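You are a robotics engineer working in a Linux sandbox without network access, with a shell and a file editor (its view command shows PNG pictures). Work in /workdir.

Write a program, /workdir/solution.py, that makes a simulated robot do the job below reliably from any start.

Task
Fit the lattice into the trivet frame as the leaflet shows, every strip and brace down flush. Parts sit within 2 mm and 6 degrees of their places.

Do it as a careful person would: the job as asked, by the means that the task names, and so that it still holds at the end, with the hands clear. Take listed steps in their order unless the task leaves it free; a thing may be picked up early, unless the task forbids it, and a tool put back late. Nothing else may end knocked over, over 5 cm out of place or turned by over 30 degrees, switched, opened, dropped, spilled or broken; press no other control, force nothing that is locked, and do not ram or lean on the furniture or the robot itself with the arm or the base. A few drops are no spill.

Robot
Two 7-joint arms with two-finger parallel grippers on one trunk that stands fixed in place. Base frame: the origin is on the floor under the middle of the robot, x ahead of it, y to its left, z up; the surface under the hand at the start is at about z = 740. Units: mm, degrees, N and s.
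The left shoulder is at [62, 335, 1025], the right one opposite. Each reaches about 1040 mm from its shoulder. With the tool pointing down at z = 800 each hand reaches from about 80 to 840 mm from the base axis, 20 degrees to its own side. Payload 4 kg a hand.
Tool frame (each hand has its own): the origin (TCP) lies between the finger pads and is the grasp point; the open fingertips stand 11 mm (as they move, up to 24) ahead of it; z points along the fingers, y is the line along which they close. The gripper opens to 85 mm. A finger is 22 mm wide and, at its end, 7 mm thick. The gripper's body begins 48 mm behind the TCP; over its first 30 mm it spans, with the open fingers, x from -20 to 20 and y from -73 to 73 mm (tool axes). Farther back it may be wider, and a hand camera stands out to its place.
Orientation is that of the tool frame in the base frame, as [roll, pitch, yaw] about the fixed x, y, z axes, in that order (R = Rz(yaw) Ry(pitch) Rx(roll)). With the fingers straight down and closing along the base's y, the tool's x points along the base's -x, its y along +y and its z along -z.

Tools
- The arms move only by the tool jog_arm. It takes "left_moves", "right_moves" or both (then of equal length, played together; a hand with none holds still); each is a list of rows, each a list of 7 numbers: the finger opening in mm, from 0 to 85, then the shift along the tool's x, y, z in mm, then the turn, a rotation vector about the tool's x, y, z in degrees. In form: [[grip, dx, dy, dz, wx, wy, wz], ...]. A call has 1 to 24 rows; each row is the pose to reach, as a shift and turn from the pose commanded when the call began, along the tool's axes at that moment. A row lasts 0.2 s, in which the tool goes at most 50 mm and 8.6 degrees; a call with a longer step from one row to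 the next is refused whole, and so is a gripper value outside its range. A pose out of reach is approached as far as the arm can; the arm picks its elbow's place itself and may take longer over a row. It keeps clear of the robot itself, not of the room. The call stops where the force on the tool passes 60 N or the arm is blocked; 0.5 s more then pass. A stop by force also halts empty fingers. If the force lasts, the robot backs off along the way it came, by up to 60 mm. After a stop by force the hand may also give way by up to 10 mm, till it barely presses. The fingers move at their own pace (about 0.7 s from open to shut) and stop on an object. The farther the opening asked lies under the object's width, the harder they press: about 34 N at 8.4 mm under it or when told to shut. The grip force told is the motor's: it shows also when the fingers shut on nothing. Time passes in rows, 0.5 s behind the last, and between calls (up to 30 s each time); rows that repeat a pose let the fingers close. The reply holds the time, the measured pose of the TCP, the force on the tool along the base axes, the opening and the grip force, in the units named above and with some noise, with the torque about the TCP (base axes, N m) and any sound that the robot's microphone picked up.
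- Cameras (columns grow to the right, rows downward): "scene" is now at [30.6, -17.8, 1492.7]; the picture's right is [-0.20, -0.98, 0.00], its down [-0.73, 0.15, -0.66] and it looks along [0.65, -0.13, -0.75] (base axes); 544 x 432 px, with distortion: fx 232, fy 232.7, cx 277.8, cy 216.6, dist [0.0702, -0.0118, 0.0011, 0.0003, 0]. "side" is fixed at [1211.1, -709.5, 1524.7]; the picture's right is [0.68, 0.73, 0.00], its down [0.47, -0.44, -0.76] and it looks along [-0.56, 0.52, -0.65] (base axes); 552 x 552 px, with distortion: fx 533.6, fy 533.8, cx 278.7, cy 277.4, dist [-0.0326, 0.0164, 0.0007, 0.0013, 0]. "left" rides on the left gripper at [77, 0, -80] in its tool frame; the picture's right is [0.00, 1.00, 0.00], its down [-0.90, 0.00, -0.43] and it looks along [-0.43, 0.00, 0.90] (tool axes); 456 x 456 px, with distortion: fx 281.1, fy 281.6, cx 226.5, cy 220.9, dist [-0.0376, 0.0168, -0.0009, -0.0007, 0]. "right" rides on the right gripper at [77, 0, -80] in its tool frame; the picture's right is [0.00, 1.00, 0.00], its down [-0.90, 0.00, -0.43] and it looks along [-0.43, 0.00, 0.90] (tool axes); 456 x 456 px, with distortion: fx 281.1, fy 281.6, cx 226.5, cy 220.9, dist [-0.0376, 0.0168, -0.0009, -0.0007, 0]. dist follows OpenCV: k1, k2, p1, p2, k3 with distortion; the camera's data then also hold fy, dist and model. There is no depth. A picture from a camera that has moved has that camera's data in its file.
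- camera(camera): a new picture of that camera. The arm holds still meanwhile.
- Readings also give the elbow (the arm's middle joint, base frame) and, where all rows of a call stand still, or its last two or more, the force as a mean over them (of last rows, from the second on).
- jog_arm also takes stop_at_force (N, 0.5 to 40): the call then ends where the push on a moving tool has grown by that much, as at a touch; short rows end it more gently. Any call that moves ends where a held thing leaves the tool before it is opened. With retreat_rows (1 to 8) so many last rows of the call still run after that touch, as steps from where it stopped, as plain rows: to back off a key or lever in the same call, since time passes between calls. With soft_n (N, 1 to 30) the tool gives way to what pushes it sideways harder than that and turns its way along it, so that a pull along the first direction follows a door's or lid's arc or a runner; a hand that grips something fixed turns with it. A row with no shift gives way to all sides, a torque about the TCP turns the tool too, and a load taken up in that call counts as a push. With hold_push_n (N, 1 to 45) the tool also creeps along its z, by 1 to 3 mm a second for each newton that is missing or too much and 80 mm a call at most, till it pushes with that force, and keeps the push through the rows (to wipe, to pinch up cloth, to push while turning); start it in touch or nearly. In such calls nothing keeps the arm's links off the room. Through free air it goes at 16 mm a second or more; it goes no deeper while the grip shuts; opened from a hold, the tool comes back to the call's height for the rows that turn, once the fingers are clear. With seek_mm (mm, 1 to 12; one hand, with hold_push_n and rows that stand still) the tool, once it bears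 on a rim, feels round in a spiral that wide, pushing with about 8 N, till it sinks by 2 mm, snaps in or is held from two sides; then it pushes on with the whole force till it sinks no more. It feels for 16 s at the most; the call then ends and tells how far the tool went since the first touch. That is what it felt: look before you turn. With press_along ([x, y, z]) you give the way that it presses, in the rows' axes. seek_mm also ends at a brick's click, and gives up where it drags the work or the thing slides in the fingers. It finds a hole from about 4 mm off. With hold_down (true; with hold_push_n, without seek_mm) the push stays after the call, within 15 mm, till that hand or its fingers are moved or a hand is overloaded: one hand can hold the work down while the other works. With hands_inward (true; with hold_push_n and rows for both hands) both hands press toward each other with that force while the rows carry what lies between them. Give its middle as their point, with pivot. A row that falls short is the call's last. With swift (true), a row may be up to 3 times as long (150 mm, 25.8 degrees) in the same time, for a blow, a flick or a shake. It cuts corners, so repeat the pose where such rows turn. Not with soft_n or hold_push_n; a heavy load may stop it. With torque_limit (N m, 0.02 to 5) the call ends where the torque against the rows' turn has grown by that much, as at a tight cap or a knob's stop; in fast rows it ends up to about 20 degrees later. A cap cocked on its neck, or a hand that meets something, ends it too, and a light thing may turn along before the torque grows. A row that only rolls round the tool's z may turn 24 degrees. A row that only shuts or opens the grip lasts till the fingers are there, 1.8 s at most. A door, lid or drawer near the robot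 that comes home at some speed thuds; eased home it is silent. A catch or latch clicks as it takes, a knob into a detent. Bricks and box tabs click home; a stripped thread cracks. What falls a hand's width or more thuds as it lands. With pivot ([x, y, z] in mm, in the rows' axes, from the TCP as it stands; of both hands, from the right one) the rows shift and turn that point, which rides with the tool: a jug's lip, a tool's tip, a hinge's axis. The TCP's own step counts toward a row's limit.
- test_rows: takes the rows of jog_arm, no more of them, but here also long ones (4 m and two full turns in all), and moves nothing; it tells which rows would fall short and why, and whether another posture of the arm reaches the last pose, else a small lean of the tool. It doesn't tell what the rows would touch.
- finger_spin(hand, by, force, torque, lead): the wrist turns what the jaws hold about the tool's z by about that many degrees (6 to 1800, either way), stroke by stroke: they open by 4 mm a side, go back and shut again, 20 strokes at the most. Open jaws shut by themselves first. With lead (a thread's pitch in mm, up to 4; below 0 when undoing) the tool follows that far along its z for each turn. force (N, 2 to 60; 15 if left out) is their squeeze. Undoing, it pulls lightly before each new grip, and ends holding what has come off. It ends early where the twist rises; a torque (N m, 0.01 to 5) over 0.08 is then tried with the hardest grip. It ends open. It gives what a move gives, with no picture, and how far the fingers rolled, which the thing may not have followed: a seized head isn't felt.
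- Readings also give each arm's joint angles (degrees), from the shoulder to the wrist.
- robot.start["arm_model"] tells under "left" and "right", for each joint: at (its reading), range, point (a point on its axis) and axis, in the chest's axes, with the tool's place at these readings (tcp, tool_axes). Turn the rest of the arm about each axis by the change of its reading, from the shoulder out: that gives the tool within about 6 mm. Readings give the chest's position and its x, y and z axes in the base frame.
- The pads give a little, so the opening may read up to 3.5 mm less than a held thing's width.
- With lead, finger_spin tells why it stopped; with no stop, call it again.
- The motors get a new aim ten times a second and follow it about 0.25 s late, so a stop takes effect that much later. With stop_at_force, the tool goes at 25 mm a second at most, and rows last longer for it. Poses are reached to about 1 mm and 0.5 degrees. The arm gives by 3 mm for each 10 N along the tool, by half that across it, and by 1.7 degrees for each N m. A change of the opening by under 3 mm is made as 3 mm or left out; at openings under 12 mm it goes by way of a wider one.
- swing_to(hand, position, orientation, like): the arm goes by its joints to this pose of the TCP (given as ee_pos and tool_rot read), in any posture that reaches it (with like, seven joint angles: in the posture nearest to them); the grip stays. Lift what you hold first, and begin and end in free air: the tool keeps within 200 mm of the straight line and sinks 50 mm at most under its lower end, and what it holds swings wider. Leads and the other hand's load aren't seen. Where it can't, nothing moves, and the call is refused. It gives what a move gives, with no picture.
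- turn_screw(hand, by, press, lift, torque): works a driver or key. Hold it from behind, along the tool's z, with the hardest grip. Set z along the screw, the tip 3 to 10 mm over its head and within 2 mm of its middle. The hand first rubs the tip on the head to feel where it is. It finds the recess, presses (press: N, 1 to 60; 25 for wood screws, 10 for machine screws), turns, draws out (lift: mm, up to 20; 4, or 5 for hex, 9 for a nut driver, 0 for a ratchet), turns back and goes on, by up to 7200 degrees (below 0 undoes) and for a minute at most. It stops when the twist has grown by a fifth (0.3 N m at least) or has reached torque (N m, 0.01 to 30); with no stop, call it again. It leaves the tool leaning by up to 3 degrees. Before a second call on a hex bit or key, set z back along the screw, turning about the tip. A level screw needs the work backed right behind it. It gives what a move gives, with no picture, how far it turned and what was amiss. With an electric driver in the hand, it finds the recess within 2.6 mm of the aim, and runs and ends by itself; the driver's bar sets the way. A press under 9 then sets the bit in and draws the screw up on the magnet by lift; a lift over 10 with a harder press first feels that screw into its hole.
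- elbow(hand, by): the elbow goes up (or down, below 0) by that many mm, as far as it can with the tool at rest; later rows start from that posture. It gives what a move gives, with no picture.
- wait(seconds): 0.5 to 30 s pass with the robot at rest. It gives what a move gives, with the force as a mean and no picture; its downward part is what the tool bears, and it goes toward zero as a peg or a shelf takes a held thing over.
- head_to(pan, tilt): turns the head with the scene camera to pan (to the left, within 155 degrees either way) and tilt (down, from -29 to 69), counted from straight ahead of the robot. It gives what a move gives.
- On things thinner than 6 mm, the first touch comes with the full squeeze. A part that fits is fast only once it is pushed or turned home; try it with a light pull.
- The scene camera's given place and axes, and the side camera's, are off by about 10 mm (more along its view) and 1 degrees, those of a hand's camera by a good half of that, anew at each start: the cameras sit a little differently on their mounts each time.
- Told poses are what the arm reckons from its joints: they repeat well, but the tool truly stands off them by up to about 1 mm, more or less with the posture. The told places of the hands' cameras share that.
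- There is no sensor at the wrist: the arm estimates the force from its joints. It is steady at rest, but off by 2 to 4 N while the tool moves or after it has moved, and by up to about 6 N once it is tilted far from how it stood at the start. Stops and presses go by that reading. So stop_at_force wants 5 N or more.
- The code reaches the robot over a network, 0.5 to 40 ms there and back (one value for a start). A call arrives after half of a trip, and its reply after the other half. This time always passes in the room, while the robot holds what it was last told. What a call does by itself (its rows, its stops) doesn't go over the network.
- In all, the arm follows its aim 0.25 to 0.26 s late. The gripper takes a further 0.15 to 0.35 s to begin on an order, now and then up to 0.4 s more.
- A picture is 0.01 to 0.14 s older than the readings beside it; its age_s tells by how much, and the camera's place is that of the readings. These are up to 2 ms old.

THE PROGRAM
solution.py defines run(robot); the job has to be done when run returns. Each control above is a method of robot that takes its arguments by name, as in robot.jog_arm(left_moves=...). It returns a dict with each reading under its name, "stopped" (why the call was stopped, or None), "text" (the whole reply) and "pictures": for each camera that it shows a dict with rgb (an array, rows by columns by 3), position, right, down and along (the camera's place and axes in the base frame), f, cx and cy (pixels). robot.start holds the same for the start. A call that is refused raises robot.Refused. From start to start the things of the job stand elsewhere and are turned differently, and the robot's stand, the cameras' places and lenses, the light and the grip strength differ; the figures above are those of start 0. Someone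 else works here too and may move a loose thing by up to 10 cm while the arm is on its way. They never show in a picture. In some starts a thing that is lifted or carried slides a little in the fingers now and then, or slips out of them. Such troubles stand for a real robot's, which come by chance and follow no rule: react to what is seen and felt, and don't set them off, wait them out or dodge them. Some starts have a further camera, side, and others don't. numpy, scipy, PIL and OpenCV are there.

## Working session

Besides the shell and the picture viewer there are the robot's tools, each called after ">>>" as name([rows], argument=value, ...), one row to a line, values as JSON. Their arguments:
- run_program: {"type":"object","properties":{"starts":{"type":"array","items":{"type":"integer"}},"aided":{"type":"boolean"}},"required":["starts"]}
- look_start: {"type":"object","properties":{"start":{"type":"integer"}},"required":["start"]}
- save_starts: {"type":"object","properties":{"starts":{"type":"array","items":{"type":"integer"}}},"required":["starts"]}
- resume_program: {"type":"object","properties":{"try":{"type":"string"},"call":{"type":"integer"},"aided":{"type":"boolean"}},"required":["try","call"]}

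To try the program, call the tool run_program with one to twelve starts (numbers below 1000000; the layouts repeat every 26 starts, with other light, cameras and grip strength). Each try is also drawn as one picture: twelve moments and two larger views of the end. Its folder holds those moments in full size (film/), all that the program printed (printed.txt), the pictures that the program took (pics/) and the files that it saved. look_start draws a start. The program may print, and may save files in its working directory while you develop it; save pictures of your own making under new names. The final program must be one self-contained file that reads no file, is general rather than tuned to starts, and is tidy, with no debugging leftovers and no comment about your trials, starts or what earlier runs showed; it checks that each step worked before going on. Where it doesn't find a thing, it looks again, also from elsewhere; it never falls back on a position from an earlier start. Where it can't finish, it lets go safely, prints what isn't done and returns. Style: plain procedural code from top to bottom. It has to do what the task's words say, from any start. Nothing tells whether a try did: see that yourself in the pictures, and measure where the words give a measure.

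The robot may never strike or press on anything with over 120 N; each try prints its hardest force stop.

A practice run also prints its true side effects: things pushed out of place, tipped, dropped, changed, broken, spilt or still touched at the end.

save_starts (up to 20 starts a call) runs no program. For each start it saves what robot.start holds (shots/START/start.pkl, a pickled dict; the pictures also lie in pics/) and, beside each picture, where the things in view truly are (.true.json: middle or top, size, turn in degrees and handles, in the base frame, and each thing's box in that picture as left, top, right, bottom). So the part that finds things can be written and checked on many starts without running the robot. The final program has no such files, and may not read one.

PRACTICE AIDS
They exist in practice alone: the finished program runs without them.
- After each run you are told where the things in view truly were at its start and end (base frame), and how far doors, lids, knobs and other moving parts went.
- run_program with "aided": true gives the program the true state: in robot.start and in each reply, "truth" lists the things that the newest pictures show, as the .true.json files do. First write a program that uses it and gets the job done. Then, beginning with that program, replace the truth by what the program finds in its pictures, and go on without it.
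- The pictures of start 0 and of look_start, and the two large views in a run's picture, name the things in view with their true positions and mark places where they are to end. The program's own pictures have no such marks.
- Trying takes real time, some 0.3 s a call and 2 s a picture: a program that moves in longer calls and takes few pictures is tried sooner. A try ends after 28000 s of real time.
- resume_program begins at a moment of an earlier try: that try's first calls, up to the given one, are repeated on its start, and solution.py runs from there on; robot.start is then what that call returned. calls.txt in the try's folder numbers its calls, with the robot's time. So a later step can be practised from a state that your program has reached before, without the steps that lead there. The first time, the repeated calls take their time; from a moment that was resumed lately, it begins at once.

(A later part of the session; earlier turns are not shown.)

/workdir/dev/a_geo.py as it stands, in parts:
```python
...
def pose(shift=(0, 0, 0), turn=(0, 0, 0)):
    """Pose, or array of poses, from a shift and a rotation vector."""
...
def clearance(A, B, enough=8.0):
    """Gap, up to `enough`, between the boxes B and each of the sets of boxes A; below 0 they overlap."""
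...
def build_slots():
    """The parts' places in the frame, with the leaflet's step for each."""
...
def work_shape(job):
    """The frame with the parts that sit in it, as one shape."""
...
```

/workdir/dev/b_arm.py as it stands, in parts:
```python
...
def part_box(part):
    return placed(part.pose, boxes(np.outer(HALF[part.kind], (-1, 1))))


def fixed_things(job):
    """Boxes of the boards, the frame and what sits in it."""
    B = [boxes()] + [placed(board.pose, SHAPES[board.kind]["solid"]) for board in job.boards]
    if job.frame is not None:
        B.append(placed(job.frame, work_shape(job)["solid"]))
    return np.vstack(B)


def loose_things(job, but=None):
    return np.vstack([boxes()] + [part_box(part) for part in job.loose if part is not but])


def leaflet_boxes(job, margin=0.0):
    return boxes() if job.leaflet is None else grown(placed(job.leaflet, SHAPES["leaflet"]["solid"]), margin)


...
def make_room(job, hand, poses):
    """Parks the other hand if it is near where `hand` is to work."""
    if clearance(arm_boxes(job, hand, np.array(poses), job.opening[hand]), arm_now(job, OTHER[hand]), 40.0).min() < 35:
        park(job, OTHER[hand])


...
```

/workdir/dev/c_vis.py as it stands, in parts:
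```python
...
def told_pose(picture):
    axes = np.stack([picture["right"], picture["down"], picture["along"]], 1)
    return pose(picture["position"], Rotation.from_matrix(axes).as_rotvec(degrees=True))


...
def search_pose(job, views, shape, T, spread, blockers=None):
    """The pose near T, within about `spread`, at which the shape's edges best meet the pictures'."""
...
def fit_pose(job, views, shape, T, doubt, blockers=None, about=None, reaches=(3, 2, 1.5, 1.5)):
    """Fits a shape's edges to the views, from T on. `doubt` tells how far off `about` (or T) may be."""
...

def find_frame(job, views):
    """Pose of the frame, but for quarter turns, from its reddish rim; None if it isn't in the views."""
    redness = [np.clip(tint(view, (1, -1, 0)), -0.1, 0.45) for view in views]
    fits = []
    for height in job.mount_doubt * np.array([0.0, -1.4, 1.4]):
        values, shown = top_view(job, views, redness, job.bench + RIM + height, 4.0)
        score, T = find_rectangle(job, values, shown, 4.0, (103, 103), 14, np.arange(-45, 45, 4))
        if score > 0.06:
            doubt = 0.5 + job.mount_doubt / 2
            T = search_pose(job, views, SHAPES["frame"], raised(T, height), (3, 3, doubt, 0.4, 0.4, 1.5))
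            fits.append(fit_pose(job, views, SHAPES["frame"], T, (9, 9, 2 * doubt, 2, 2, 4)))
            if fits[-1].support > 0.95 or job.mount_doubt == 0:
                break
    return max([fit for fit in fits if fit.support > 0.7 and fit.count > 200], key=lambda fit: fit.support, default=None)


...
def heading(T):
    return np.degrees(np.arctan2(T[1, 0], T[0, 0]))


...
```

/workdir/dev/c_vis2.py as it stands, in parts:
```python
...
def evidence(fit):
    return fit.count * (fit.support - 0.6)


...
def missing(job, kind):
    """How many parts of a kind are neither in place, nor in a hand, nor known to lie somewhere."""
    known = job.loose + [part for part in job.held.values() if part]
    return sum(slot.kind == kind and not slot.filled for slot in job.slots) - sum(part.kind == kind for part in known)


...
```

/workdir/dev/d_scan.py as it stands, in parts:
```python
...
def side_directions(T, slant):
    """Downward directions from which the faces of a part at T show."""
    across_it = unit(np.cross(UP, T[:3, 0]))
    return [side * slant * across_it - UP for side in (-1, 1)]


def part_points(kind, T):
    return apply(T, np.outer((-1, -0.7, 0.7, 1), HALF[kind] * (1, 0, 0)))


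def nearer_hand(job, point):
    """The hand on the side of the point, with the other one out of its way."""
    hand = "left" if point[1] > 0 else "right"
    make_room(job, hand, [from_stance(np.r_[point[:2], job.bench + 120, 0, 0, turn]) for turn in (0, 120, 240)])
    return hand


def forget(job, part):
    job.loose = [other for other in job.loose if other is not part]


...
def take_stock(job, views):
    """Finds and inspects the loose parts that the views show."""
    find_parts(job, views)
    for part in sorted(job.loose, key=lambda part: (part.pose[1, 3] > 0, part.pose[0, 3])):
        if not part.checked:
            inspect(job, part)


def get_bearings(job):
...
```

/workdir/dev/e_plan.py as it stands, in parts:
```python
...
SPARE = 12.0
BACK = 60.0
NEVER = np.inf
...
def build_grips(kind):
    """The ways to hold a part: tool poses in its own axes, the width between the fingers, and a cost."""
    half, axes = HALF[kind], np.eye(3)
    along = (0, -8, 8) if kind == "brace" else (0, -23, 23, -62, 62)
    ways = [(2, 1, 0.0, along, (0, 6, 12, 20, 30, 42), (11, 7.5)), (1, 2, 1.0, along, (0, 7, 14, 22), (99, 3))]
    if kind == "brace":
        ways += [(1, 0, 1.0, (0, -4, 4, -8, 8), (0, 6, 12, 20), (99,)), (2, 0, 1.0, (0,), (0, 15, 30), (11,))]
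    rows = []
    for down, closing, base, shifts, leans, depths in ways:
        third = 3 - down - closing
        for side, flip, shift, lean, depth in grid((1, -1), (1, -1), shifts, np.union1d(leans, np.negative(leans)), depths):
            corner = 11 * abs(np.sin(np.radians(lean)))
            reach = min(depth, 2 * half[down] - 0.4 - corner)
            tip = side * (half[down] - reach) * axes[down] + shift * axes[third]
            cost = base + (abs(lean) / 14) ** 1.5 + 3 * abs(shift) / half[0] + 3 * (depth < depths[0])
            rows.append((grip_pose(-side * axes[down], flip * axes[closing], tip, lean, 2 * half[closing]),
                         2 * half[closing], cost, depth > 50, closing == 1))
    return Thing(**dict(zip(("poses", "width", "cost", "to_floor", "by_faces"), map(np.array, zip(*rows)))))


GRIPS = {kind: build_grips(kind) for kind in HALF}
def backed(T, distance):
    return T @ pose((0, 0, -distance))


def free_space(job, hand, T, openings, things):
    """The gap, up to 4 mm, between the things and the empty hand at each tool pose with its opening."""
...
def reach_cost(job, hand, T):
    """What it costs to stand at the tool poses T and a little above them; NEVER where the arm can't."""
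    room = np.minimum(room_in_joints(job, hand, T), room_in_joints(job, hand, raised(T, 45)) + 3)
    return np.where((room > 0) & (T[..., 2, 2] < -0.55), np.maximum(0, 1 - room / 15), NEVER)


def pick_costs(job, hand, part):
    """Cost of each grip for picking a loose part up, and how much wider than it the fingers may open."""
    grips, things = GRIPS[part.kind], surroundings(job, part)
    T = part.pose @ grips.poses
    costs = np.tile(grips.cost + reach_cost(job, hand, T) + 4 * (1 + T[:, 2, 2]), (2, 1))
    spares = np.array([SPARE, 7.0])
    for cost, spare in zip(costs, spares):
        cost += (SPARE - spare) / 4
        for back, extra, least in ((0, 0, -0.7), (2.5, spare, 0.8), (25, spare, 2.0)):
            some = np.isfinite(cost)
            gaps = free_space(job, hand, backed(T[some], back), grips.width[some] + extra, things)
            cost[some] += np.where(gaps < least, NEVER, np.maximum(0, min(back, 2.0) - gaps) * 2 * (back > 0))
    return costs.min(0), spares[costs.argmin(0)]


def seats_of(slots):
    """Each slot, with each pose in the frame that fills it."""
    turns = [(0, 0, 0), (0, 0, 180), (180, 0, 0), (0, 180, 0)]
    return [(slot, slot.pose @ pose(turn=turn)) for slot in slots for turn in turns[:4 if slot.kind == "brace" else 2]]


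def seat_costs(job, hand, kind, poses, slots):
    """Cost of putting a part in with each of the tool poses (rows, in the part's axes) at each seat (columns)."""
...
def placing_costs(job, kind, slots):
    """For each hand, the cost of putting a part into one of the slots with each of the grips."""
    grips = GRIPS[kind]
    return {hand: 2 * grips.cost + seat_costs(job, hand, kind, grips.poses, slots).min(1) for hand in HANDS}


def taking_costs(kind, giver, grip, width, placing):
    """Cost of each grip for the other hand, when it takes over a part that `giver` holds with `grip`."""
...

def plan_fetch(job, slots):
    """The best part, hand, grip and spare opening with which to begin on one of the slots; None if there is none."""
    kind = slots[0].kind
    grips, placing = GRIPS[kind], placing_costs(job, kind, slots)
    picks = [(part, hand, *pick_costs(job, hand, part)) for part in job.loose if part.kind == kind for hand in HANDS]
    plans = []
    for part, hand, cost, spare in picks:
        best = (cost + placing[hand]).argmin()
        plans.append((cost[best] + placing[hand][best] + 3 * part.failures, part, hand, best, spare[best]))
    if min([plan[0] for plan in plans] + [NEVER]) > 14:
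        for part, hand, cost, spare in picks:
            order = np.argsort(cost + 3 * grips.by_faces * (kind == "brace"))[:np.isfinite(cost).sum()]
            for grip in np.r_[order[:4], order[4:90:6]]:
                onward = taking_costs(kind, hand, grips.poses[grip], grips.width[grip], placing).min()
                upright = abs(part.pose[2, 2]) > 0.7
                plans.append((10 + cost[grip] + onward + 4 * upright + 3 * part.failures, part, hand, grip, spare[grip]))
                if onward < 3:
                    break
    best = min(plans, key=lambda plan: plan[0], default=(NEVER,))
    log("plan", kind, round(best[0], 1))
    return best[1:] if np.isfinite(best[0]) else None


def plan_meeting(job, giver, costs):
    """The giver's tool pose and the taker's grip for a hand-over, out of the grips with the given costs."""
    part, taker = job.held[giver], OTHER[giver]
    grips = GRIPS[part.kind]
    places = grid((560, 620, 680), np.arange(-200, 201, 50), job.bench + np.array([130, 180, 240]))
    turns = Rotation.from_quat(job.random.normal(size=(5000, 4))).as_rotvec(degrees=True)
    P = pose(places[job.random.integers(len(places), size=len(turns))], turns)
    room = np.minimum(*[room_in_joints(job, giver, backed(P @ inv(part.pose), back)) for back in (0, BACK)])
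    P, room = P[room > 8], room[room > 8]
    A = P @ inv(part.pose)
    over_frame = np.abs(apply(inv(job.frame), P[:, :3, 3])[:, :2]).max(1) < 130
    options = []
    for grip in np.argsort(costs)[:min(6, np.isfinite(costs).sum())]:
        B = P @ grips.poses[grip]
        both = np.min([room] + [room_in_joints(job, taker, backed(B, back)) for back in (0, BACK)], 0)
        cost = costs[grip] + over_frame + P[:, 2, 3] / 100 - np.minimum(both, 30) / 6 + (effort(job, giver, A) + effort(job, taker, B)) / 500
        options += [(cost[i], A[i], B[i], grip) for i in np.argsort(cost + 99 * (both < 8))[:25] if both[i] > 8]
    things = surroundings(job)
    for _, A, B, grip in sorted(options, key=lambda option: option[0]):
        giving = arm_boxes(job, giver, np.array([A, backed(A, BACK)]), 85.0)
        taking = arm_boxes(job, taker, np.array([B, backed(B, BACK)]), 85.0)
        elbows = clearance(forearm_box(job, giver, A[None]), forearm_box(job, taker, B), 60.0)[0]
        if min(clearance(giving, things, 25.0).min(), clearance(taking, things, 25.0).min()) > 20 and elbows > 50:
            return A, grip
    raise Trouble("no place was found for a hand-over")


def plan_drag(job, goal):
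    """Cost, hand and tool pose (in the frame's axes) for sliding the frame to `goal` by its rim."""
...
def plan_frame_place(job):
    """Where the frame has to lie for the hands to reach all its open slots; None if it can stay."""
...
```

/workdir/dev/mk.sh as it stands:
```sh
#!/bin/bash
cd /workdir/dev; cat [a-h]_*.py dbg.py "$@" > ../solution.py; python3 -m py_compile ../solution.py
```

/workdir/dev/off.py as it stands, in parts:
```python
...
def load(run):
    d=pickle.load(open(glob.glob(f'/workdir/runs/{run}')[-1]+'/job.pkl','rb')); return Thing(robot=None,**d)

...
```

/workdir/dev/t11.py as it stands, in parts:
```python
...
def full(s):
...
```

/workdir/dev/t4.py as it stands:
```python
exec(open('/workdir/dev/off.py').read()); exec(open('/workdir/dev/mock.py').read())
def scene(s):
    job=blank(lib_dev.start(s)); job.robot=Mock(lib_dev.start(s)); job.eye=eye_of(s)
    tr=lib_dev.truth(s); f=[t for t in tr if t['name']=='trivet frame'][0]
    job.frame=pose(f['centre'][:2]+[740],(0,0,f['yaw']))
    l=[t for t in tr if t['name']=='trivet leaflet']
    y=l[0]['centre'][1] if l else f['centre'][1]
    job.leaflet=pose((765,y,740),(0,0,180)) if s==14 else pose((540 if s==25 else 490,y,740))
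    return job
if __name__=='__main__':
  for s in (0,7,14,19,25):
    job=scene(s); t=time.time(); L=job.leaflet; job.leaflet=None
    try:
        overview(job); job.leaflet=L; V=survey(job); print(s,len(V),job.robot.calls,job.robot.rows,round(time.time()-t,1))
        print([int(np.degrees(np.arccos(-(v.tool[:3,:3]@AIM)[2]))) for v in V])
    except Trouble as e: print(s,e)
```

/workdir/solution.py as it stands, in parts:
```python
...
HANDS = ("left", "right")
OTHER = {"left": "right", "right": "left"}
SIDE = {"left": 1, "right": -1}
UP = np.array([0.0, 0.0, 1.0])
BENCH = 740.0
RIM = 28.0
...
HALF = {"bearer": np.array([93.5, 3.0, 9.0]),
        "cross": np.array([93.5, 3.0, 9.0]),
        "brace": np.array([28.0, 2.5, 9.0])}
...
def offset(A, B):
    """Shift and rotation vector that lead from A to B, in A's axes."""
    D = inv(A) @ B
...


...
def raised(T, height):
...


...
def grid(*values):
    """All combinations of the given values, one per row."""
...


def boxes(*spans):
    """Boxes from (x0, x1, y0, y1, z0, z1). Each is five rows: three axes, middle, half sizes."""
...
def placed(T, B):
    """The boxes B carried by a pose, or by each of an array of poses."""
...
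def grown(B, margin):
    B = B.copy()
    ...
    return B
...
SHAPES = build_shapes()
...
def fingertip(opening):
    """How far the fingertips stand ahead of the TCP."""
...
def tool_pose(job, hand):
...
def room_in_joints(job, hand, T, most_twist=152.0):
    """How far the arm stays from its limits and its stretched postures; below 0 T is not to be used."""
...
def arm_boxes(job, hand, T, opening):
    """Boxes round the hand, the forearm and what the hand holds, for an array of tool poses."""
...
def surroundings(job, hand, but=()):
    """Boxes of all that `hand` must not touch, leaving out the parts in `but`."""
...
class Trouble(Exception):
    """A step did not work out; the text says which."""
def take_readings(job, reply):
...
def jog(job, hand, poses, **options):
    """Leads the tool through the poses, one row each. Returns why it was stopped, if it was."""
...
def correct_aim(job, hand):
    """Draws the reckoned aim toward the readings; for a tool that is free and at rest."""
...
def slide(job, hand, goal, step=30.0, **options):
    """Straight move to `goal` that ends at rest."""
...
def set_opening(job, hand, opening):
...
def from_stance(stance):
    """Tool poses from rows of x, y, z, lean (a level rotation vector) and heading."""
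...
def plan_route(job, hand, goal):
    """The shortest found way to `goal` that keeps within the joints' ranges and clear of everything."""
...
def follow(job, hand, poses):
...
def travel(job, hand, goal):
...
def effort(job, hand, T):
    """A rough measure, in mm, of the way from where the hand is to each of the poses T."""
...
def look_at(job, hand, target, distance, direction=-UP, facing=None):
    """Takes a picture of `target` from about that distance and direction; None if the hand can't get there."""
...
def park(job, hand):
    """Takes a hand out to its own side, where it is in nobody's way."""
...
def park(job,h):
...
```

```bash
cd /workdir && cat > dev/t12.py <<'EOF'
exec(open('/workdir/dev/t11.py').read().split("if __name__")[0])
for s,xy in ((0,(791,203)),(2,(783,166)),(10,(785,276)),(11,(772,245)),(12,(529,288)),(15,(539,306)),(17,(535,283)),(17,(655,275)),(17,(768,145)),(18,(634,412)),(18,(788,267)),(25,(828,150))):
    job=full(s); p=min(job.loose,key=lambda p:norm(p.pose[:2,3]-xy)); job.loose=[p]; G=GRIPS['brace']; T=p.pose@G.poses
    r=reach_cost(job,'left',T); c,_=pick_costs(job,'left',p)
    print(s,xy,round(heading(p.pose)),job.boards[1].pose[:2,3],'gap %.1f'%clearance(part_box(p)[None],fixed_things(job))[0],'reach',{w:int(np.isfinite(r[G.width==w]).sum()) for w in (5,18,56)},'ok',{w:int(np.isfinite(c[G.width==w]).sum()) for w in (5,18,56)})
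EOF
python3 dev/t12.py
```

```text
Traceback (most recent call last):
  File "/workdir/dev/t12.py", line 1, in <module>
    exec(open('/workdir/dev/t11.py').read().split("if __name__")[0])
    ~~~~^^^^^^^^^^^^^^^^^^^^^^^^^^^^^^^^^^^^^^^^^^^^^^^^^^^^^^^^^^^^
  File "<string>", line 1
    exec(open('/workdir/dev/t4.py').read().split("
                                                 ^
SyntaxError: unterminated string literal (detected at line 1)
```

```bash
cd /workdir && sed -i '1s/.*/exec(open("\/workdir\/dev\/t11.py").read().split("\\nif __name__")[0])/' dev/t12.py && python3 dev/t12.py
```

```text
0 (791, 203) 137 [660. 140.] gap -0.6 reach {5: 0, 18: 36, 56: 22} ok {5: 0, 18: 24, 56: 0}
2 (783, 166) 112 [660. 190.] gap -0.8 reach {5: 0, 18: 32, 56: 30} ok {5: 0, 18: 0, 56: 0}
10 (785, 276) 62 [660. 240.] gap -1.1 reach {5: 0, 18: 36, 56: 16} ok {5: 0, 18: 0, 56: 0}
11 (772, 245) -81 [660. 240.] gap 0.2 reach {5: 72, 18: 0, 56: 5} ok {5: 6, 18: 0, 56: 0}
12 (529, 288) -43 [660. 190.] gap -0.6 reach {5: 0, 18: 30, 56: 70} ok {5: 0, 18: 20, 56: 0}
15 (539, 306) 67 [660. 340.] gap -3.2 reach {5: 0, 18: 84, 56: 30} ok {5: 0, 18: 0, 56: 0}
17 (535, 283) -64 [660. 190.] gap -0.4 reach {5: 0, 18: 62, 56: 70} ok {5: 0, 18: 12, 56: 4}
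17 (655, 275) 36 [660. 190.] gap 0.0 reach {5: 108, 18: 0, 56: 10} ok {5: 105, 18: 0, 56: 8}
17 (768, 145) 90 [660. 190.] gap 0.5 reach {5: 48, 18: 0, 56: 4} ok {5: 0, 18: 0, 56: 0}
18 (634, 412) 32 [660. 290.] gap -0.5 reach {5: 0, 18: 78, 56: 70} ok {5: 0, 18: 26, 56: 2}
18 (788, 267) -53 [660. 290.] gap -1.0 reach {5: 0, 18: 36, 56: 30} ok {5: 0, 18: 12, 56: 0}
25 (828, 150) 86 [710. 190.] gap 8.0 reach {5: 0, 18: 0, 56: 3} ok {5: 0, 18: 0, 56: 0}
```

```bash
cd /workdir && python3 - <<'EOF'
p='/workdir/dev/e_plan.py'; s=open(p).read()
s=s.replace("(11, 7.5))","(11, 6))").replace("(2, 0, 1.0, (0,), (0, 15, 30), (11,))","(2, 0, 1.0, (0, -10, 10), (0, 12, 25), (11, 6))")
a=s.index("def pick_costs"); b=s.index("def seats_of")
s=s[:a]+'''def pick_costs(job, hand, part):
    """For each grip: the cost of picking a loose part up with it, the tool pose in the part's axes, the spare opening."""
    grips, things = GRIPS[part.kind], surroundings(job, part)
    best = Thing(cost=np.full(len(grips.cost), NEVER), poses=grips.poses.copy(), spare=np.full(len(grips.cost), SPARE))
    tips = pose(np.outer(fingertip(grips.width), UP))
    for roll, spare in ((0, SPARE), (0, 7), (5, SPARE), (-5, SPARE), (10, SPARE), (-10, SPARE)):
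        poses = grips.poses @ tips @ pose(turn=(roll, 0, 0)) @ inv(tips)
        T = part.pose @ poses
        cost = grips.cost + reach_cost(job, hand, T) + 4 * (1 + T[:, 2, 2]) + (SPARE - spare) / 4 + abs(roll) * 0.7
        cost[(cost >= best.cost) | (roll != 0) & ~grips.by_faces] = NEVER
        for back, extra, least in ((0, 0, -0.7), (2.5, spare, 0.8), (25, spare, 2.0)):
            some = np.isfinite(cost)
            gaps = free_space(job, hand, backed(T[some], back), grips.width[some] + extra, things)
            cost[some] += np.where(gaps < least, NEVER, 2 * np.maximum(0, min(back, 1.8) - gaps) * (back > 0))
        better = cost < best.cost
        best.cost[better], best.poses[better], best.spare[better] = cost[better], poses[better], spare
    return best


'''+s[b:]
a=s.index("def plan_fetch"); b=s.index("def plan_meeting")
s=s[:a]+'''def plan_fetch(job, slots):
    """The best way to pick up a part for one of the slots; None if there is none.

    It goes straight in if it can, else by way of the other hand, else by way of a free spot on the bench.
    """
    kind = slots[0].kind
    grips, placing = GRIPS[kind], placing_costs(job, kind, slots)
    picks = [(part, hand, pick_costs(job, hand, part)) for part in job.loose if part.kind == kind for hand in HANDS]
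    plans = []

    def note(part, hand, pick, grip, onward):
        plans.append(Thing(cost=pick.cost[grip] + onward + 5 * part.failures, part=part, hand=hand, grip=grip,
                           pose=pick.poses[grip], spare=pick.spare[grip]))

    for part, hand, pick in picks:
        grip = (pick.cost + placing[hand]).argmin()
        note(part, hand, pick, grip, placing[hand][grip])
    if all(plan.cost > 14 for plan in plans):
        for part, hand, pick in picks:
            note(part, hand, pick, pick.cost.argmin(), 36)
            order = np.argsort(pick.cost + 3 * (grips.width < 50) * (kind == "brace"))[:np.isfinite(pick.cost).sum()]
            for grip in np.r_[order[:4], order[4:90:6]]:
                onward = taking_costs(kind, hand, grips.poses[grip], grips.width[grip], placing).min()
                note(part, hand, pick, grip, 10 + onward + 4 * (abs(part.pose[2, 2]) > 0.7))
                if onward < 4:
                    break
    return min((plan for plan in plans if np.isfinite(plan.cost)), key=lambda plan: plan.cost, default=None)


def plan_rest(job, hand):
    """A pose for the held part on a free spot of the bench, where it is easy to pick up again."""
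    part = job.held[hand]
    up = -part.pose[2, :3]
    axis = 1 + np.abs(up[1:]).argmax()
    roll = 90 * np.round(np.degrees(np.arctan2(up[1], up[2])) / 90)
    spots = grid(np.arange(440, 800, 25), np.arange(-475, 476, 25), [job.bench + HALF[part.kind][axis]], [0], [0], np.arange(0, 360, 30))
    P = pose(spots[:, :3], spots[:, 3:]) @ pose(turn=(roll, 0, 0))
    T = P @ inv(part.pose)
    cost = reach_cost(job, hand, T) + effort(job, hand, T) / 150 + np.maximum(0, np.abs(spots[:, 1]) - 330) / 30
    cost += np.maximum(0, 25 - room_in_joints(job, hand, from_stance(np.c_[spots[:, :2], spots[:, 2] + 25, spots[:, 3:]]), 360)) / 5
    order = np.argsort(cost)[:np.isfinite(cost).sum()]
    shadow = boxes(np.outer(HALF[part.kind], (-1, 1)))
    things = np.vstack([surroundings(job)[1:], placed(job.home, SHAPES["frame"]["solid"][:1])])
    order = order[clearance(placed(P[order], shadow), things, 30.0) > 28][:300]
    order = order[free_space(job, hand, raised(T[order], 8), 85.0, surroundings(job)) > 3]
    return P[order[:12]]


'''+s[b:]
open(p,'w').write(s)
EOF
cat > dev/f_act.py <<'EOF'


# ---------------------------------------------------------------- handling the parts

TILT = {"bearer": 1.5, "cross": 1.5, "brace": 5.0}
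LAST_ENTRY = {"bearer": 18.0, "cross": 9.0, "brace": 18.0}
LEAD = {"bearer": (-1.2, 0.5), "cross": (0.0, 0.0), "brace": (-2.0, 0.4)}


def shift(job, hand, goal, step=12.0):
    """A straight move that must not meet anything."""
    stopped = slide(job, hand, goal, step)
    if stopped:
        raise Trouble(f"the {hand} hand was stopped: {stopped}")


def lower_until_touch(job, hand, beyond):
    """Goes down in steps of 1 mm, that many at most, till the tool lags behind its aim."""
    free = job.read[hand + "_ee_pos"][2] - job.aim[hand][2, 3]
    for _ in range(beyond):
        shift(job, hand, raised(job.aim[hand], -1.0))
        if job.read[hand + "_ee_pos"][2] - job.aim[hand][2, 3] - free > 1.0:
            return True
    return False


def close_on(job, hand, width):
    """Shuts the fingers, and tells whether something of that width is between them."""
    found = set_opening(job, hand, 0.0)
    if job.read[hand + "_finger_force"] < 15:
        found = set_opening(job, hand, 0.0)
    log("  closed", found, width, brief(job, hand))
    return max(width - 3.5, 1.5) < found < width + 2


def fit_held(job, hand, views, blockers=None):
    """Fits the held part in the views, allowing for a slip between the fingers. The first view tells where the tool is."""
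    part, shape = job.held[hand], SHAPES[job.held[hand].kind]
    tool = views[0].tool if views[0].hand == hand else tool_pose(job, hand)
    loose = np.abs(part.pose[1, :3]) < 0.7
    doubt = np.r_[np.where(loose, 2.5, 1.5), np.where(loose, 0.6, 3.0)]
    tip = pose((0, 0, fingertip(job.read[hand + "_grip_width"]) - 5))
    best = None
    for slip, turn in [(0, 0)] + list(grid((0, -8, 8), (0, -9, 9, -20, 20, -35, 35)))[1:]:
        guess = tool @ tip @ pose((slip, 0, 0), (0, turn, 0)) @ inv(tip) @ part.pose
        found = search_pose(job, views, shape, guess, doubt * 0.7, blockers)
        fit = fit_pose(job, views, shape, found, doubt, blockers, about=guess)
        if best is None or evidence(fit) > evidence(best) + 5:
            best = fit
        if best.support > 0.8:
            break
    best.in_hand = inv(tool) @ best.pose
    log("  held", [v.n for v in views], round(best.support, 2), best.count, offset(part.pose, best.in_hand))
    return best


def pick_up(job, plan):
    """Picks a loose part up, after a last look that it still lies there."""
    hand, part, grips = plan.hand, plan.part, GRIPS[plan.part.kind]
    width = grips.width[plan.grip]
    log("PICK", part.kind, part.pose[:3, 3], hand, round(plan.cost, 1), width, offset(np.eye(4), plan.pose), plan.spare)
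    part.failures += 1
    job.opening[hand] = min(85.0, width + 40)
    above = backed(part.pose @ plan.pose, BACK)
    make_room(job, hand, [above, part.pose @ plan.pose])
    travel(job, hand, above)
    view = look(job, hand)
    blockers = np.vstack([grown(fixed_things(job), -0.3), loose_things(job, part)])
    level = np.abs(part.pose[2, :3]) < 0.7
    doubt = np.r_[np.where(level, 2.0, 0.3), np.where(level, 0.3, 1.5)]
    found = search_pose(job, [view], SHAPES[part.kind], part.pose, doubt, blockers)
    fit = fit_pose(job, [view], SHAPES[part.kind], found, doubt, blockers, about=part.pose)
    moved = offset(part.pose, fit.pose)
    log("  last look", view.n, round(fit.support, 2), fit.count, moved)
    if fit.support < 0.6 or norm(moved[:3]) > 5 or norm(moved[3:]) > 5:
        forget(job, part)
        job.last_seen = part.pose[:3, 3]
        raise Trouble(f"a {part.kind} is no longer where it was")
    goal = fit.pose @ plan.pose
    job.opening[hand] = width + plan.spare
    shift(job, hand, backed(goal, 25))
    correct_aim(job, hand)
    shift(job, hand, backed(goal, -1.0 * grips.to_floor[plan.grip]), 6.0)
    forget(job, part)
    job.last_seen = part.pose[:3, 3]
    if not close_on(job, hand, width):
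        set_opening(job, hand, width + plan.spare)
        shift(job, hand, backed(goal, BACK))
        raise Trouble(f"the fingers missed a {part.kind}")
    in_hand = inv(grips.poses[plan.grip]) @ pose(turn=(0, 0, 0))
    miss = offset(goal, tool_pose(job, hand))
    job.held[hand] = Thing(kind=part.kind, pose=pose((-miss[0], 0, -miss[2])) @ in_hand, width=width, passes=0, failures=0)
    lifts = np.array([raised(job.aim[hand], 60), backed(job.aim[hand], 60), raised(backed(job.aim[hand], 25), 40)])
    carried = arm_boxes(job, hand, lifts, width)
    ease = np.minimum(room_in_joints(job, hand, lifts) + 4, 0) + clearance(carried, surroundings(job)) + (0.5, 0, 0)
    shift(job, hand, lifts[ease.argmax()])


def put_down(job, hand):
    """Lays the held part on a free spot of the bench."""
    part = job.held[hand]
    for P in plan_rest(job, hand):
        goal = P @ inv(part.pose)
        make_room(job, hand, [goal])
        poses = plan_route(job, hand, raised(goal, 45))
        if poses is not None:
            break
    else:
        raise Trouble("no free spot was found on the bench")
    log("PUT DOWN", P[:3, 3])
    follow(job, hand, poses)
    shift(job, hand, raised(goal, 5))
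    lower_until_touch(job, hand, 10)
    job.held[hand], job.last_seen = None, P[:3, 3]
    set_opening(job, hand, part.width + SPARE)
    shift(job, hand, backed(job.aim[hand], BACK))


def hand_over(job, giver, slots):
    """Passes the held part to the other hand, which takes it so that it can go on."""
    part, taker = job.held[giver], OTHER[giver]
    grips = GRIPS[part.kind]
    placing = placing_costs(job, part.kind, slots)
    for _ in range(3):
        costs = taking_costs(part.kind, giver, inv(part.pose), part.width, placing)
        if np.isinf(costs).all():
            return put_down(job, giver)
        meeting, grip = plan_meeting(job, giver, costs)
        log("HAND OVER", giver, meeting[:3, 3], meeting[:3, 2], offset(np.eye(4), grips.poses[grip]), round(costs[grip], 1))
        make_room(job, giver, [meeting])
        travel(job, giver, meeting)
        job.opening[taker] = 60.0 + 25 * (grips.width[grip] > 50)
        travel(job, taker, backed(tool_pose(job, giver) @ part.pose @ grips.poses[grip], BACK))
        own = fit_held(job, giver, [look(job, giver)])
        expected = part.pose
        if own.support > 0.7:
            part.pose = own.in_hand
        fit = fit_held(job, giver, [look(job, taker)])
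        if fit.support > 0.6:
            part.pose = fit.in_hand
        slip = offset(expected, part.pose)
        if max(own.support, fit.support) > 0.6 and norm(slip[:3]) < 5 and norm(slip[3:]) < 6:
            break
    else:
        return put_down(job, giver)
    goal = tool_pose(job, giver) @ part.pose @ grips.poses[grip]
    job.opening[taker] = grips.width[grip] + SPARE
    shift(job, taker, backed(goal, 35))
    correct_aim(job, taker)
    shift(job, taker, goal, 8.0)
    if not close_on(job, taker, grips.width[grip]):
        set_opening(job, taker, grips.width[grip] + SPARE)
        shift(job, taker, backed(goal, BACK))
        part.passes += 1
        raise Trouble(f"the {taker} hand missed the {part.kind}")
    job.held[giver] = None
    job.held[taker] = Thing(kind=part.kind, pose=inv(grips.poses[grip]), width=grips.width[grip], passes=part.passes + 1, failures=part.failures)
    set_opening(job, giver, part.width + SPARE - 4)
    shift(job, giver, backed(job.aim[giver], BACK))


# ---------------------------------------------------------------- working on the frame

def fit_work(job, view, blockers=None):
    """Fits the frame, with what sits in it, in one view."""
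    shape = work_shape(job)
    found = search_pose(job, [view], shape, job.frame, (1.5, 1.5, 0.6, 0.05, 0.05, 0.7), blockers)
    return fit_pose(job, [view], shape, found, (3, 3, 0.8, 0.08, 0.08, 1.5), blockers, about=job.frame)


def note_frame(job, T):
    turn = (heading(T) - heading(job.frame) + 45) % 90 - 45
    job.frame = pose(np.r_[T[:2, 3], job.bench], (0, 0, heading(job.frame) + turn))


def check_frame(job):
    """Looks where the frame lies now, also farther round if it has been moved. Returns the views."""
    hand = min(HANDS, key=lambda hand: 1000 * bool(job.held[hand]) - SIDE[hand] * job.frame[1, 3])
    park(job, OTHER[hand])
    views = []
    for distance, dx, dy in ((240, 0, 0), (340, 0, 0), (320, -60, 120), (320, -60, -120), (320, 100, 0)):
        view = look_at(job, hand, job.frame[:3, 3] + (dx, dy, RIM), distance)
        if view:
            views.append(view)
            fit = fit_work(job, view)
            found = None if fit.support > 0.8 else find_frame(job, [view], 0.5)
            if found:
                known = job.frame
                note_frame(job, found.pose)
                fit, job.frame = fit_work(job, view), known
            log("  frame", view.n, round(fit.support, 2), offset(job.frame, fit.pose))
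            if fit.support > 0.7:
                note_frame(job, fit.pose)
                return views
    raise Trouble("the frame was not found")


def drag_frame(job, goal):
    """Slides the frame over the bench, holding it by its rim."""
    check_frame(job)
    cost, hand, grip = plan_drag(job, goal)
    log("DRAG", job.frame[:3, 3], goal[:3, 3], hand, cost, grip[:3, 3])
    if np.isinf(cost):
        raise Trouble("no hand can slide the frame")
    job.opening[hand] = 14 + SPARE
    make_room(job, hand, [job.frame @ grip, goal @ grip])
    travel(job, hand, backed(job.frame @ grip, 40))
    fit = fit_work(job, look(job, hand))
    if fit.support < 0.65 or norm(offset(job.frame, fit.pose)[:3]) > 4:
        raise Trouble("the frame is no longer where it was")
    shift(job, hand, job.frame @ grip, 8.0)
    if close_on(job, hand, 14):
        start = job.aim[hand]
        stopped = slide(job, hand, goal @ inv(job.frame) @ start, 8.0)
        log("  dragged", stopped, brief(job, hand))
        note_frame(job, job.aim[hand] @ inv(start) @ job.frame)
    set_opening(job, hand, 14 + SPARE)
    shift(job, hand, backed(job.aim[hand], 50))
    check_frame(job)


def sight_over(job, hand, watching):
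    """Measures the held part against the frame under it. Returns the frame's pose as this hand sees it."""
    part = job.held[hand]
    views = [look(job, hand)] + ([look(job, OTHER[hand])] if watching else [])
    cover = grown(placed(views[0].tool, part_box(part)), 3)
    fits = [fit_work(job, view, cover) for view in views]
    log("  work", [(round(f.support, 2), f.count) for f in fits], *[offset(job.frame, f.pose) for f in fits])
    if fits[0].support < 0.6:
        raise Trouble("the frame is no longer where it was")
    frame = fits[0].pose
    note_frame(job, frame)
    if watching and fits[1].support > 0.6:
        views[1].told = frame @ inv(fits[1].pose) @ views[1].told
    else:
        views = views[:1]
    if len(views) > 1: fit_held(job, hand, views[:1])
    fit = fit_held(job, hand, views)
    if fit.support < 0.55:
        part.failures += 1
        raise Trouble(f"the {part.kind} does not sit in the fingers as it should")
    part.pose = fit.in_hand
    return frame


def wiggle_rows(size):
    """Offsets along and across a part, 1 mm apart, round a loop that wide."""
    corners = np.array([(0, 0), (-0.7, 0), (-0.7, 1), (-0.7, -1), (0.7, -1), (0.7, 1), (0.7, 0), (0, 0)]) * size
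    counts = np.ceil(norm(np.diff(corners, axis=0), axis=1)).astype(int)
    return np.vstack([np.linspace(a, b, count + 1)[1:] for a, b, count in zip(corners, corners[1:], counts)])


def work_in(job, hand, seat):
    """Feels the held part down into its seat, one end first, wiggling it lightly wherever it bears on an edge.

    Returns the height over the seat at which it came to rest.
    """
    part = job.held[hand]
    kind, half = part.kind, HALF[part.kind][0]
    dip = half * np.sin(np.radians(TILT[kind]))

    def tool_at(end, height, along=0.0, aside=0.0, pivot=0.0):
        tilted = np.clip((height + dip - LAST_ENTRY[kind] + 5) / 3, 0, 1)
        lead = LEAD[kind][int(height - dip < 15.5)] * tilted
        turn = (0, end * TILT[kind] * tilted, -end * pivot * np.degrees(aside / half))
        T = seat @ pose((end * (lead + along), aside * (1 - pivot), height - 9), turn) @ pose(9 * UP) @ inv(part.pose)
        T[2, 3] = np.round(T[2, 3] - level) + level
        return T

    def lag():
        return job.read[hand + "_ee_pos"][2] - job.aim[hand][2, 3] - free

    level = job.aim[hand][2, 3]
    tilts = np.array([tool_at(end, 10 + dip) if kind == "cross" else tool_at(end, 18) for end in (1, -1)])
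    ease = np.minimum(room_in_joints(job, hand, tilts), 10) + clearance(arm_boxes(job, hand, tilts, 6.0)[:, 7:11], leaflet_boxes(job), 20.0)
    end = (1, -1)[ease.argmax()]
    height = np.ceil(20 + dip)
    shift(job, hand, tool_at(end, height + 2), 3.0)
    shift(job, hand, tool_at(end, height), 3.0)
    free = job.read[hand + "_ee_pos"][2] - job.aim[hand][2, 3]
    trace = []
    while height > -4:
        near_edge = min(abs(height - 18), abs(height - LAST_ENTRY[kind])) < dip + 2.5
        height -= 1 if near_edge or height < 3 else 2
        shift(job, hand, tool_at(end, height), 3.0)
        trace.append(f"{height:.0f}:{lag():.1f}")
        for attempt, size in enumerate((1.3, 1.5, 2.0, 2.0, 3.0, 3.0)):
            if lag() < 1.1 or height + lag() < 1.0:
                break
            pivot = 0.5 * ((height < LAST_ENTRY[kind]) != attempt % 2)
            jog(job, hand, [tool_at(end, height, along, aside, pivot) for along, aside in wiggle_rows(size)])
            trace.append(f"w{lag():.1f}")
        if lag() > 1.5 or lag() > 1.1 and height + lag() >= 1.0 and False:
            break
    log("  trace", *trace)
    return height + lag()


def insert(job, hand, slot, seat):
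    """Puts the held part into its slot and lets go of it."""
    part, watcher = job.held[hand], OTHER[hand]
    part.pose = part.pose @ inv(seat) @ slot.pose
    log("INSERT", part.kind, hand, slot.pose[:2, 3])
    above = raised(job.frame @ slot.pose @ inv(part.pose), 50)
    make_room(job, hand, [above, raised(above, -50)])
    travel(job, hand, above)
    low = raised(job.frame @ slot.pose, 35)
    watching = look_at(job, watcher, part_points(part.kind, low), 200, side_directions(low, 0.9)) is not None
    frame = sight_over(job, hand, watching)
    if np.isinf(seat_costs(job, hand, part.kind, inv(part.pose)[None], [slot])[0, 0]):
        raise Trouble(f"the {part.kind} has slid too far in the fingers")
    shift(job, hand, raised(frame @ slot.pose @ inv(part.pose), 28))
    correct_aim(job, hand)
    frame = sight_over(job, hand, watching)
    height = work_in(job, hand, frame @ slot.pose)
    if height > 1.5:
        sight_over(job, hand, watching)
        log("  stuck at", offset(job.frame @ slot.pose, tool_pose(job, hand) @ part.pose))
        part.failures += 1
        shift(job, hand, raised(job.aim[hand], 50 - height), 4.0)
        raise Trouble(f"the {part.kind} did not go in")
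    shift(job, hand, raised(job.aim[hand], 1.0))
    job.held[hand] = None
    set_opening(job, hand, 2 * HALF[part.kind][1] + 8)
    shift(job, hand, backed(job.aim[hand], 20), 5.0)
    job.opening[hand] = 60.0
    shift(job, hand, backed(job.aim[hand], 45))
    views = [look(job, hand)] + ([look(job, watcher)] if watching else [])
    log("  seated", height, measure_seat(job, slot, views))
    slot.filled = True


def measure_seat(job, slot, views):
    """How far the part in a slot is from its place, and how well the views bear that out."""
    filled, slot.filled = slot.filled, False
    own = grown(placed(job.frame @ slot.pose, SHAPES[slot.kind]["solid"]), 1.5)
    for view, fit in [(view, fit_work(job, view, own)) for view in views]:
        view.told = job.frame @ inv(fit.pose) @ view.told
    place = job.frame @ slot.pose
    blockers = grown(fixed_things(job), -0.2)
    slot.filled = filled
    swing = np.degrees(1.5 / HALF[slot.kind][0])
    found = search_pose(job, views, SHAPES[slot.kind], place, (0.4, 0.3, 1.5, 0.5, swing, swing / 5), blockers)
    fit = fit_pose(job, views, SHAPES[slot.kind], found, (0.5, 0.4, 4, 1, 3 * swing, swing / 3), blockers, about=place)
    return offset(place, fit.pose), fit.support
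EOF
cat > dev/g_run.py <<'EOF'


# ---------------------------------------------------------------- the job

def new_job(robot):
    job = Thing(robot=robot, read={}, bench=BENCH, frame=None, home=None, leaflet=None, boards=[], loose=[],
                slots=build_slots(), last_seen=None, white={}, mount_doubt=10.0, random=np.random.default_rng(0),
                mount={hand: np.eye(4) for hand in HANDS}, held={hand: None for hand in HANDS},
                opening={hand: 85.0 for hand in HANDS},
                shoulder={hand: np.array([60.0, 330.0 * SIDE[hand], 1025.0]) for hand in HANDS})
    take_readings(job, robot.start)
    job.aim = {hand: tool_pose(job, hand) for hand in HANDS}
    job.eye = {hand: inv(job.aim[hand]) @ told_pose(robot.start["pictures"][hand]) for hand in HANDS}
    return job


def search_near(job, point):
    """Looks for missing parts round a point, in a ring that widens while one is missing."""
    views = []
    for radius in (70, 160):
        for angle in np.radians((45, 135, 225, 315)) + radius / 115:
            spot = np.r_[point[:2] + radius * np.array([np.cos(angle), np.sin(angle)]), job.bench]
            views.append(look_at(job, nearer_hand(job, point), spot, 240))
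        take_stock(job, [view for view in views if view])
        if sum(missing(job, kind) for kind in HALF) <= 0:
            return


def advance(job, slots):
    """Takes the next step toward filling one of the slots."""
    for hand, part in job.held.items():
        if part:
            if part.failures > 2 or part.passes > 3:
                return put_down(job, hand)
            costs = seat_costs(job, hand, part.kind, inv(part.pose)[None], slots)[0]
            if np.isinf(costs).all():
                return hand_over(job, hand, slots)
            return insert(job, hand, *seats_of(slots)[costs.argmin()])
    if job.last_seen is not None and sum(missing(job, kind) for kind in HALF) > 0:
        point, job.last_seen = job.last_seen, None
        return search_near(job, point)
    plan = plan_fetch(job, slots)
    if plan is None:
        raise Trouble(f"no {slots[0].kind} was found that a hand can take")
    pick_up(job, plan)


def recover(job):
    """Gets the hands up into free air and looks where the frame is."""
    for hand in HANDS:
        if not job.held[hand] and job.opening[hand] == 0:
            set_opening(job, hand, job.read[hand + "_grip_width"] + 12)
        here = job.aim[hand]
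        if here[2, 3] < job.bench + 95:
            slide(job, hand, raised(here, job.bench + 100 - here[2, 3]), 10.0)
    check_frame(job)


def assemble(job):
    troubles = 0
    for step in (2, 3, 4, 5):
        while slots := [slot for slot in job.slots if slot.step == step and not slot.filled]:
            checkpoint(job)
            try:
                advance(job, slots)
            except Trouble as trouble:
                log("TROUBLE", trouble)
                troubles += 1
                if troubles > 5:
                    return
                recover(job)


def run(robot):
    job = new_job(robot)
    get_bearings(job)
    checkpoint(job)
    place = plan_frame_place(job)
    if place is not None:
        drag_frame(job, place)
    assemble(job)
EOF
python3 - <<'EOF'
p='/workdir/dev/c_vis.py'; s=open(p).read()
s=s.replace("def find_frame(job, views):","def find_frame(job, views, least=0.7):").replace("if fit.support > 0.7 and fit.count > 200","if fit.support > least and fit.count > 200")
open(p,'w').write(s)
EOF
cat > dev/dbg.py <<'EOF'


import pickle, time, os
np.set_printoptions(suppress=True, linewidth=220, precision=2, legacy='1.25')
_LOG = open('log.txt', 'w')
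_N = [0]; _CALLS = [0]; _JOB = [None]
def log(*a):
    print(*a, file=_LOG, flush=True)
def keep(p):
    with open('views.pkl', 'ab') as f:
        pickle.dump(p, f)
    _N[0] += 1
    return _N[0] - 1
_look = look
def look(job, hand):
    v = _look(job, hand)
    p = dict(v.picture); p['hand'] = hand; p['tag'] = __import__('sys')._getframe(1).f_code.co_name + '<' + __import__('sys')._getframe(2).f_code.co_name; p['state'] = {k: x for k, x in job.read.items() if k not in ('arm_model', 'text')}
    v.n = keep(p)
    return v
class Counting:
    def __init__(s, r): s.r = r; s.Refused = r.Refused; s.start = r.start
    def __getattr__(s, n):
        def call(**k):
            _CALLS[0] += 1
            return getattr(s.r, n)(**k)
        return call
_new_job = new_job
def new_job(robot):
    return _new_job(Counting(robot))
def checkpoint(job):
    for p in job.loose: p.views = [] if p.checked else p.views
    pickle.dump({k: v for k, v in vars(job).items() if k != 'robot'}, open(f'job{_CALLS[0]}.pkl', 'wb'))
    log('-- call', _CALLS[0], 't', job.read['clock'], 'cpu', round(time.process_time()))
def restore(robot, run, call):
    job = Thing(robot=Counting(robot), **pickle.load(open(f'/workdir/runs/{run}/job{call}.pkl', 'rb'))); _CALLS[0] = call
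    return job
def brief(job, h):
    r = job.read
    return f"F={r[h+'_contact_force']} w={r[h+'_grip_width']} ff={r[h+'_finger_force']}"
EOF
dev/mk.sh && python3 -m pyflakes solution.py 2>/dev/null | head; cat runs/014_start26/calls.txt | head -5
```

```text
1 1.7 s jog_arm
2 2.6 s jog_arm
3 4.3 s jog_arm
4 4.3 s camera
5 7.7 s jog_arm
```

>>> run_program(starts=[21])

```text
start 21: the program crashed; ended at 9 s after 4 calls; force stops 0; side effects: none; picture: runs/017_start21/film.png
truly, at the start (base frame, mm): trivet frame middle [659.0, -64.0, 754.0], turned 76.0 degrees; bearer strip middle [755.0, -345.0, 760.0], turned 90.0 degrees; cross strip middle [623.0, -345.0, 760.0], turned 90.0 degrees; bearer strip middle [711.0, -345.0, 760.0], turned 90.0 degrees; cross strip middle [579.0, -345.0, 760.0], turned 90.0 degrees; bearer strip middle [667.0, -345.0, 760.0], turned 90.0 degrees; cross strip middle [535.0, -345.0, 760.0], turned 90.0 degrees; cherry brace middle [708.0, 275.0, 760.0], turned 77.0 degrees; cherry brace middle [738.0, 188.0, 760.0], turned -24.0 degrees; cherry brace middle [655.0, 221.0, 760.0], turned -90.0 degrees; cherry brace middle [528.0, 267.0, 742.0], turned 108.0 degrees; cherry brace middle [764.0, 259.0, 760.0], turned 162.0 degrees; cherry brace middle [638.0, 289.0, 749.0], turned -15.0 degrees; cherry brace middle [606.0, 182.0, 760.0], turned 55.0 degrees; cherry brace middle [542.0, 136.0, 742.0], turned -76.0 degrees; trivet leaflet middle [388.0, -69.0, 873.0], turned 91.0 degrees
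truly, at the end (base frame, mm): trivet frame middle [659.0, -64.0, 754.0], turned 76.0 degrees; bearer strip middle [755.0, -345.0, 760.0], turned 90.0 degrees; cross strip middle [623.0, -345.0, 760.0], turned 90.0 degrees; bearer strip middle [711.0, -345.0, 760.0], turned 90.0 degrees; cross strip middle [579.0, -345.0, 760.0], turned 90.0 degrees; bearer strip middle [667.0, -345.0, 760.0], turned 90.0 degrees; cross strip middle [535.0, -345.0, 760.0], turned 90.0 degrees; cherry brace middle [708.0, 275.0, 760.0], turned 77.0 degrees; cherry brace middle [738.0, 188.0, 760.0], turned -24.0 degrees; cherry brace middle [655.0, 221.0, 760.0], turned -90.0 degrees; cherry brace middle [528.0, 267.0, 742.0], turned 108.0 degrees; cherry brace middle [764.0, 259.0, 760.0], turned 162.0 degrees; cherry brace middle [638.0, 289.0, 749.0], turned -15.0 degrees; cherry brace middle [606.0, 182.0, 760.0], turned 55.0 degrees; cherry brace middle [542.0, 136.0, 742.0], turned -76.0 degrees; blue cloth middle [377.0, 358.0, 759.0], its own corners [[423.0, 311.0, 741.0], [466.0, 382.0, 759.0], [284.0, 401.0, 741.0], [287.0, 257.0, 741.0]], 27% lying open
Traceback (most recent call last):
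  File "solution.py", line 1851, in run
    get_bearings(job)
    ~~~~~~~~~~~~^^^^^
  File "solution.py", line 1182, in get_bearings
    views = overview(job)
  File "solution.py", line 1091, in overview
    travel(job, hand, from_stance(np.r_[480, SIDE[hand] * 380, 1060, 0, 0, stance[5]]))
    ~~~~~~^^^^^^^^^^^^^^^^^^^^^^^^^^^^^^^^^^^^^^^^^^^^^^^^^^^^^^^^^^^^^^^^^^^^^^^^^^^^^
  File "solution.py", line 543, in travel
    raise Trouble(f"no clear way for the {hand} hand")
<run_path>.Trouble: no clear way for the right hand
```

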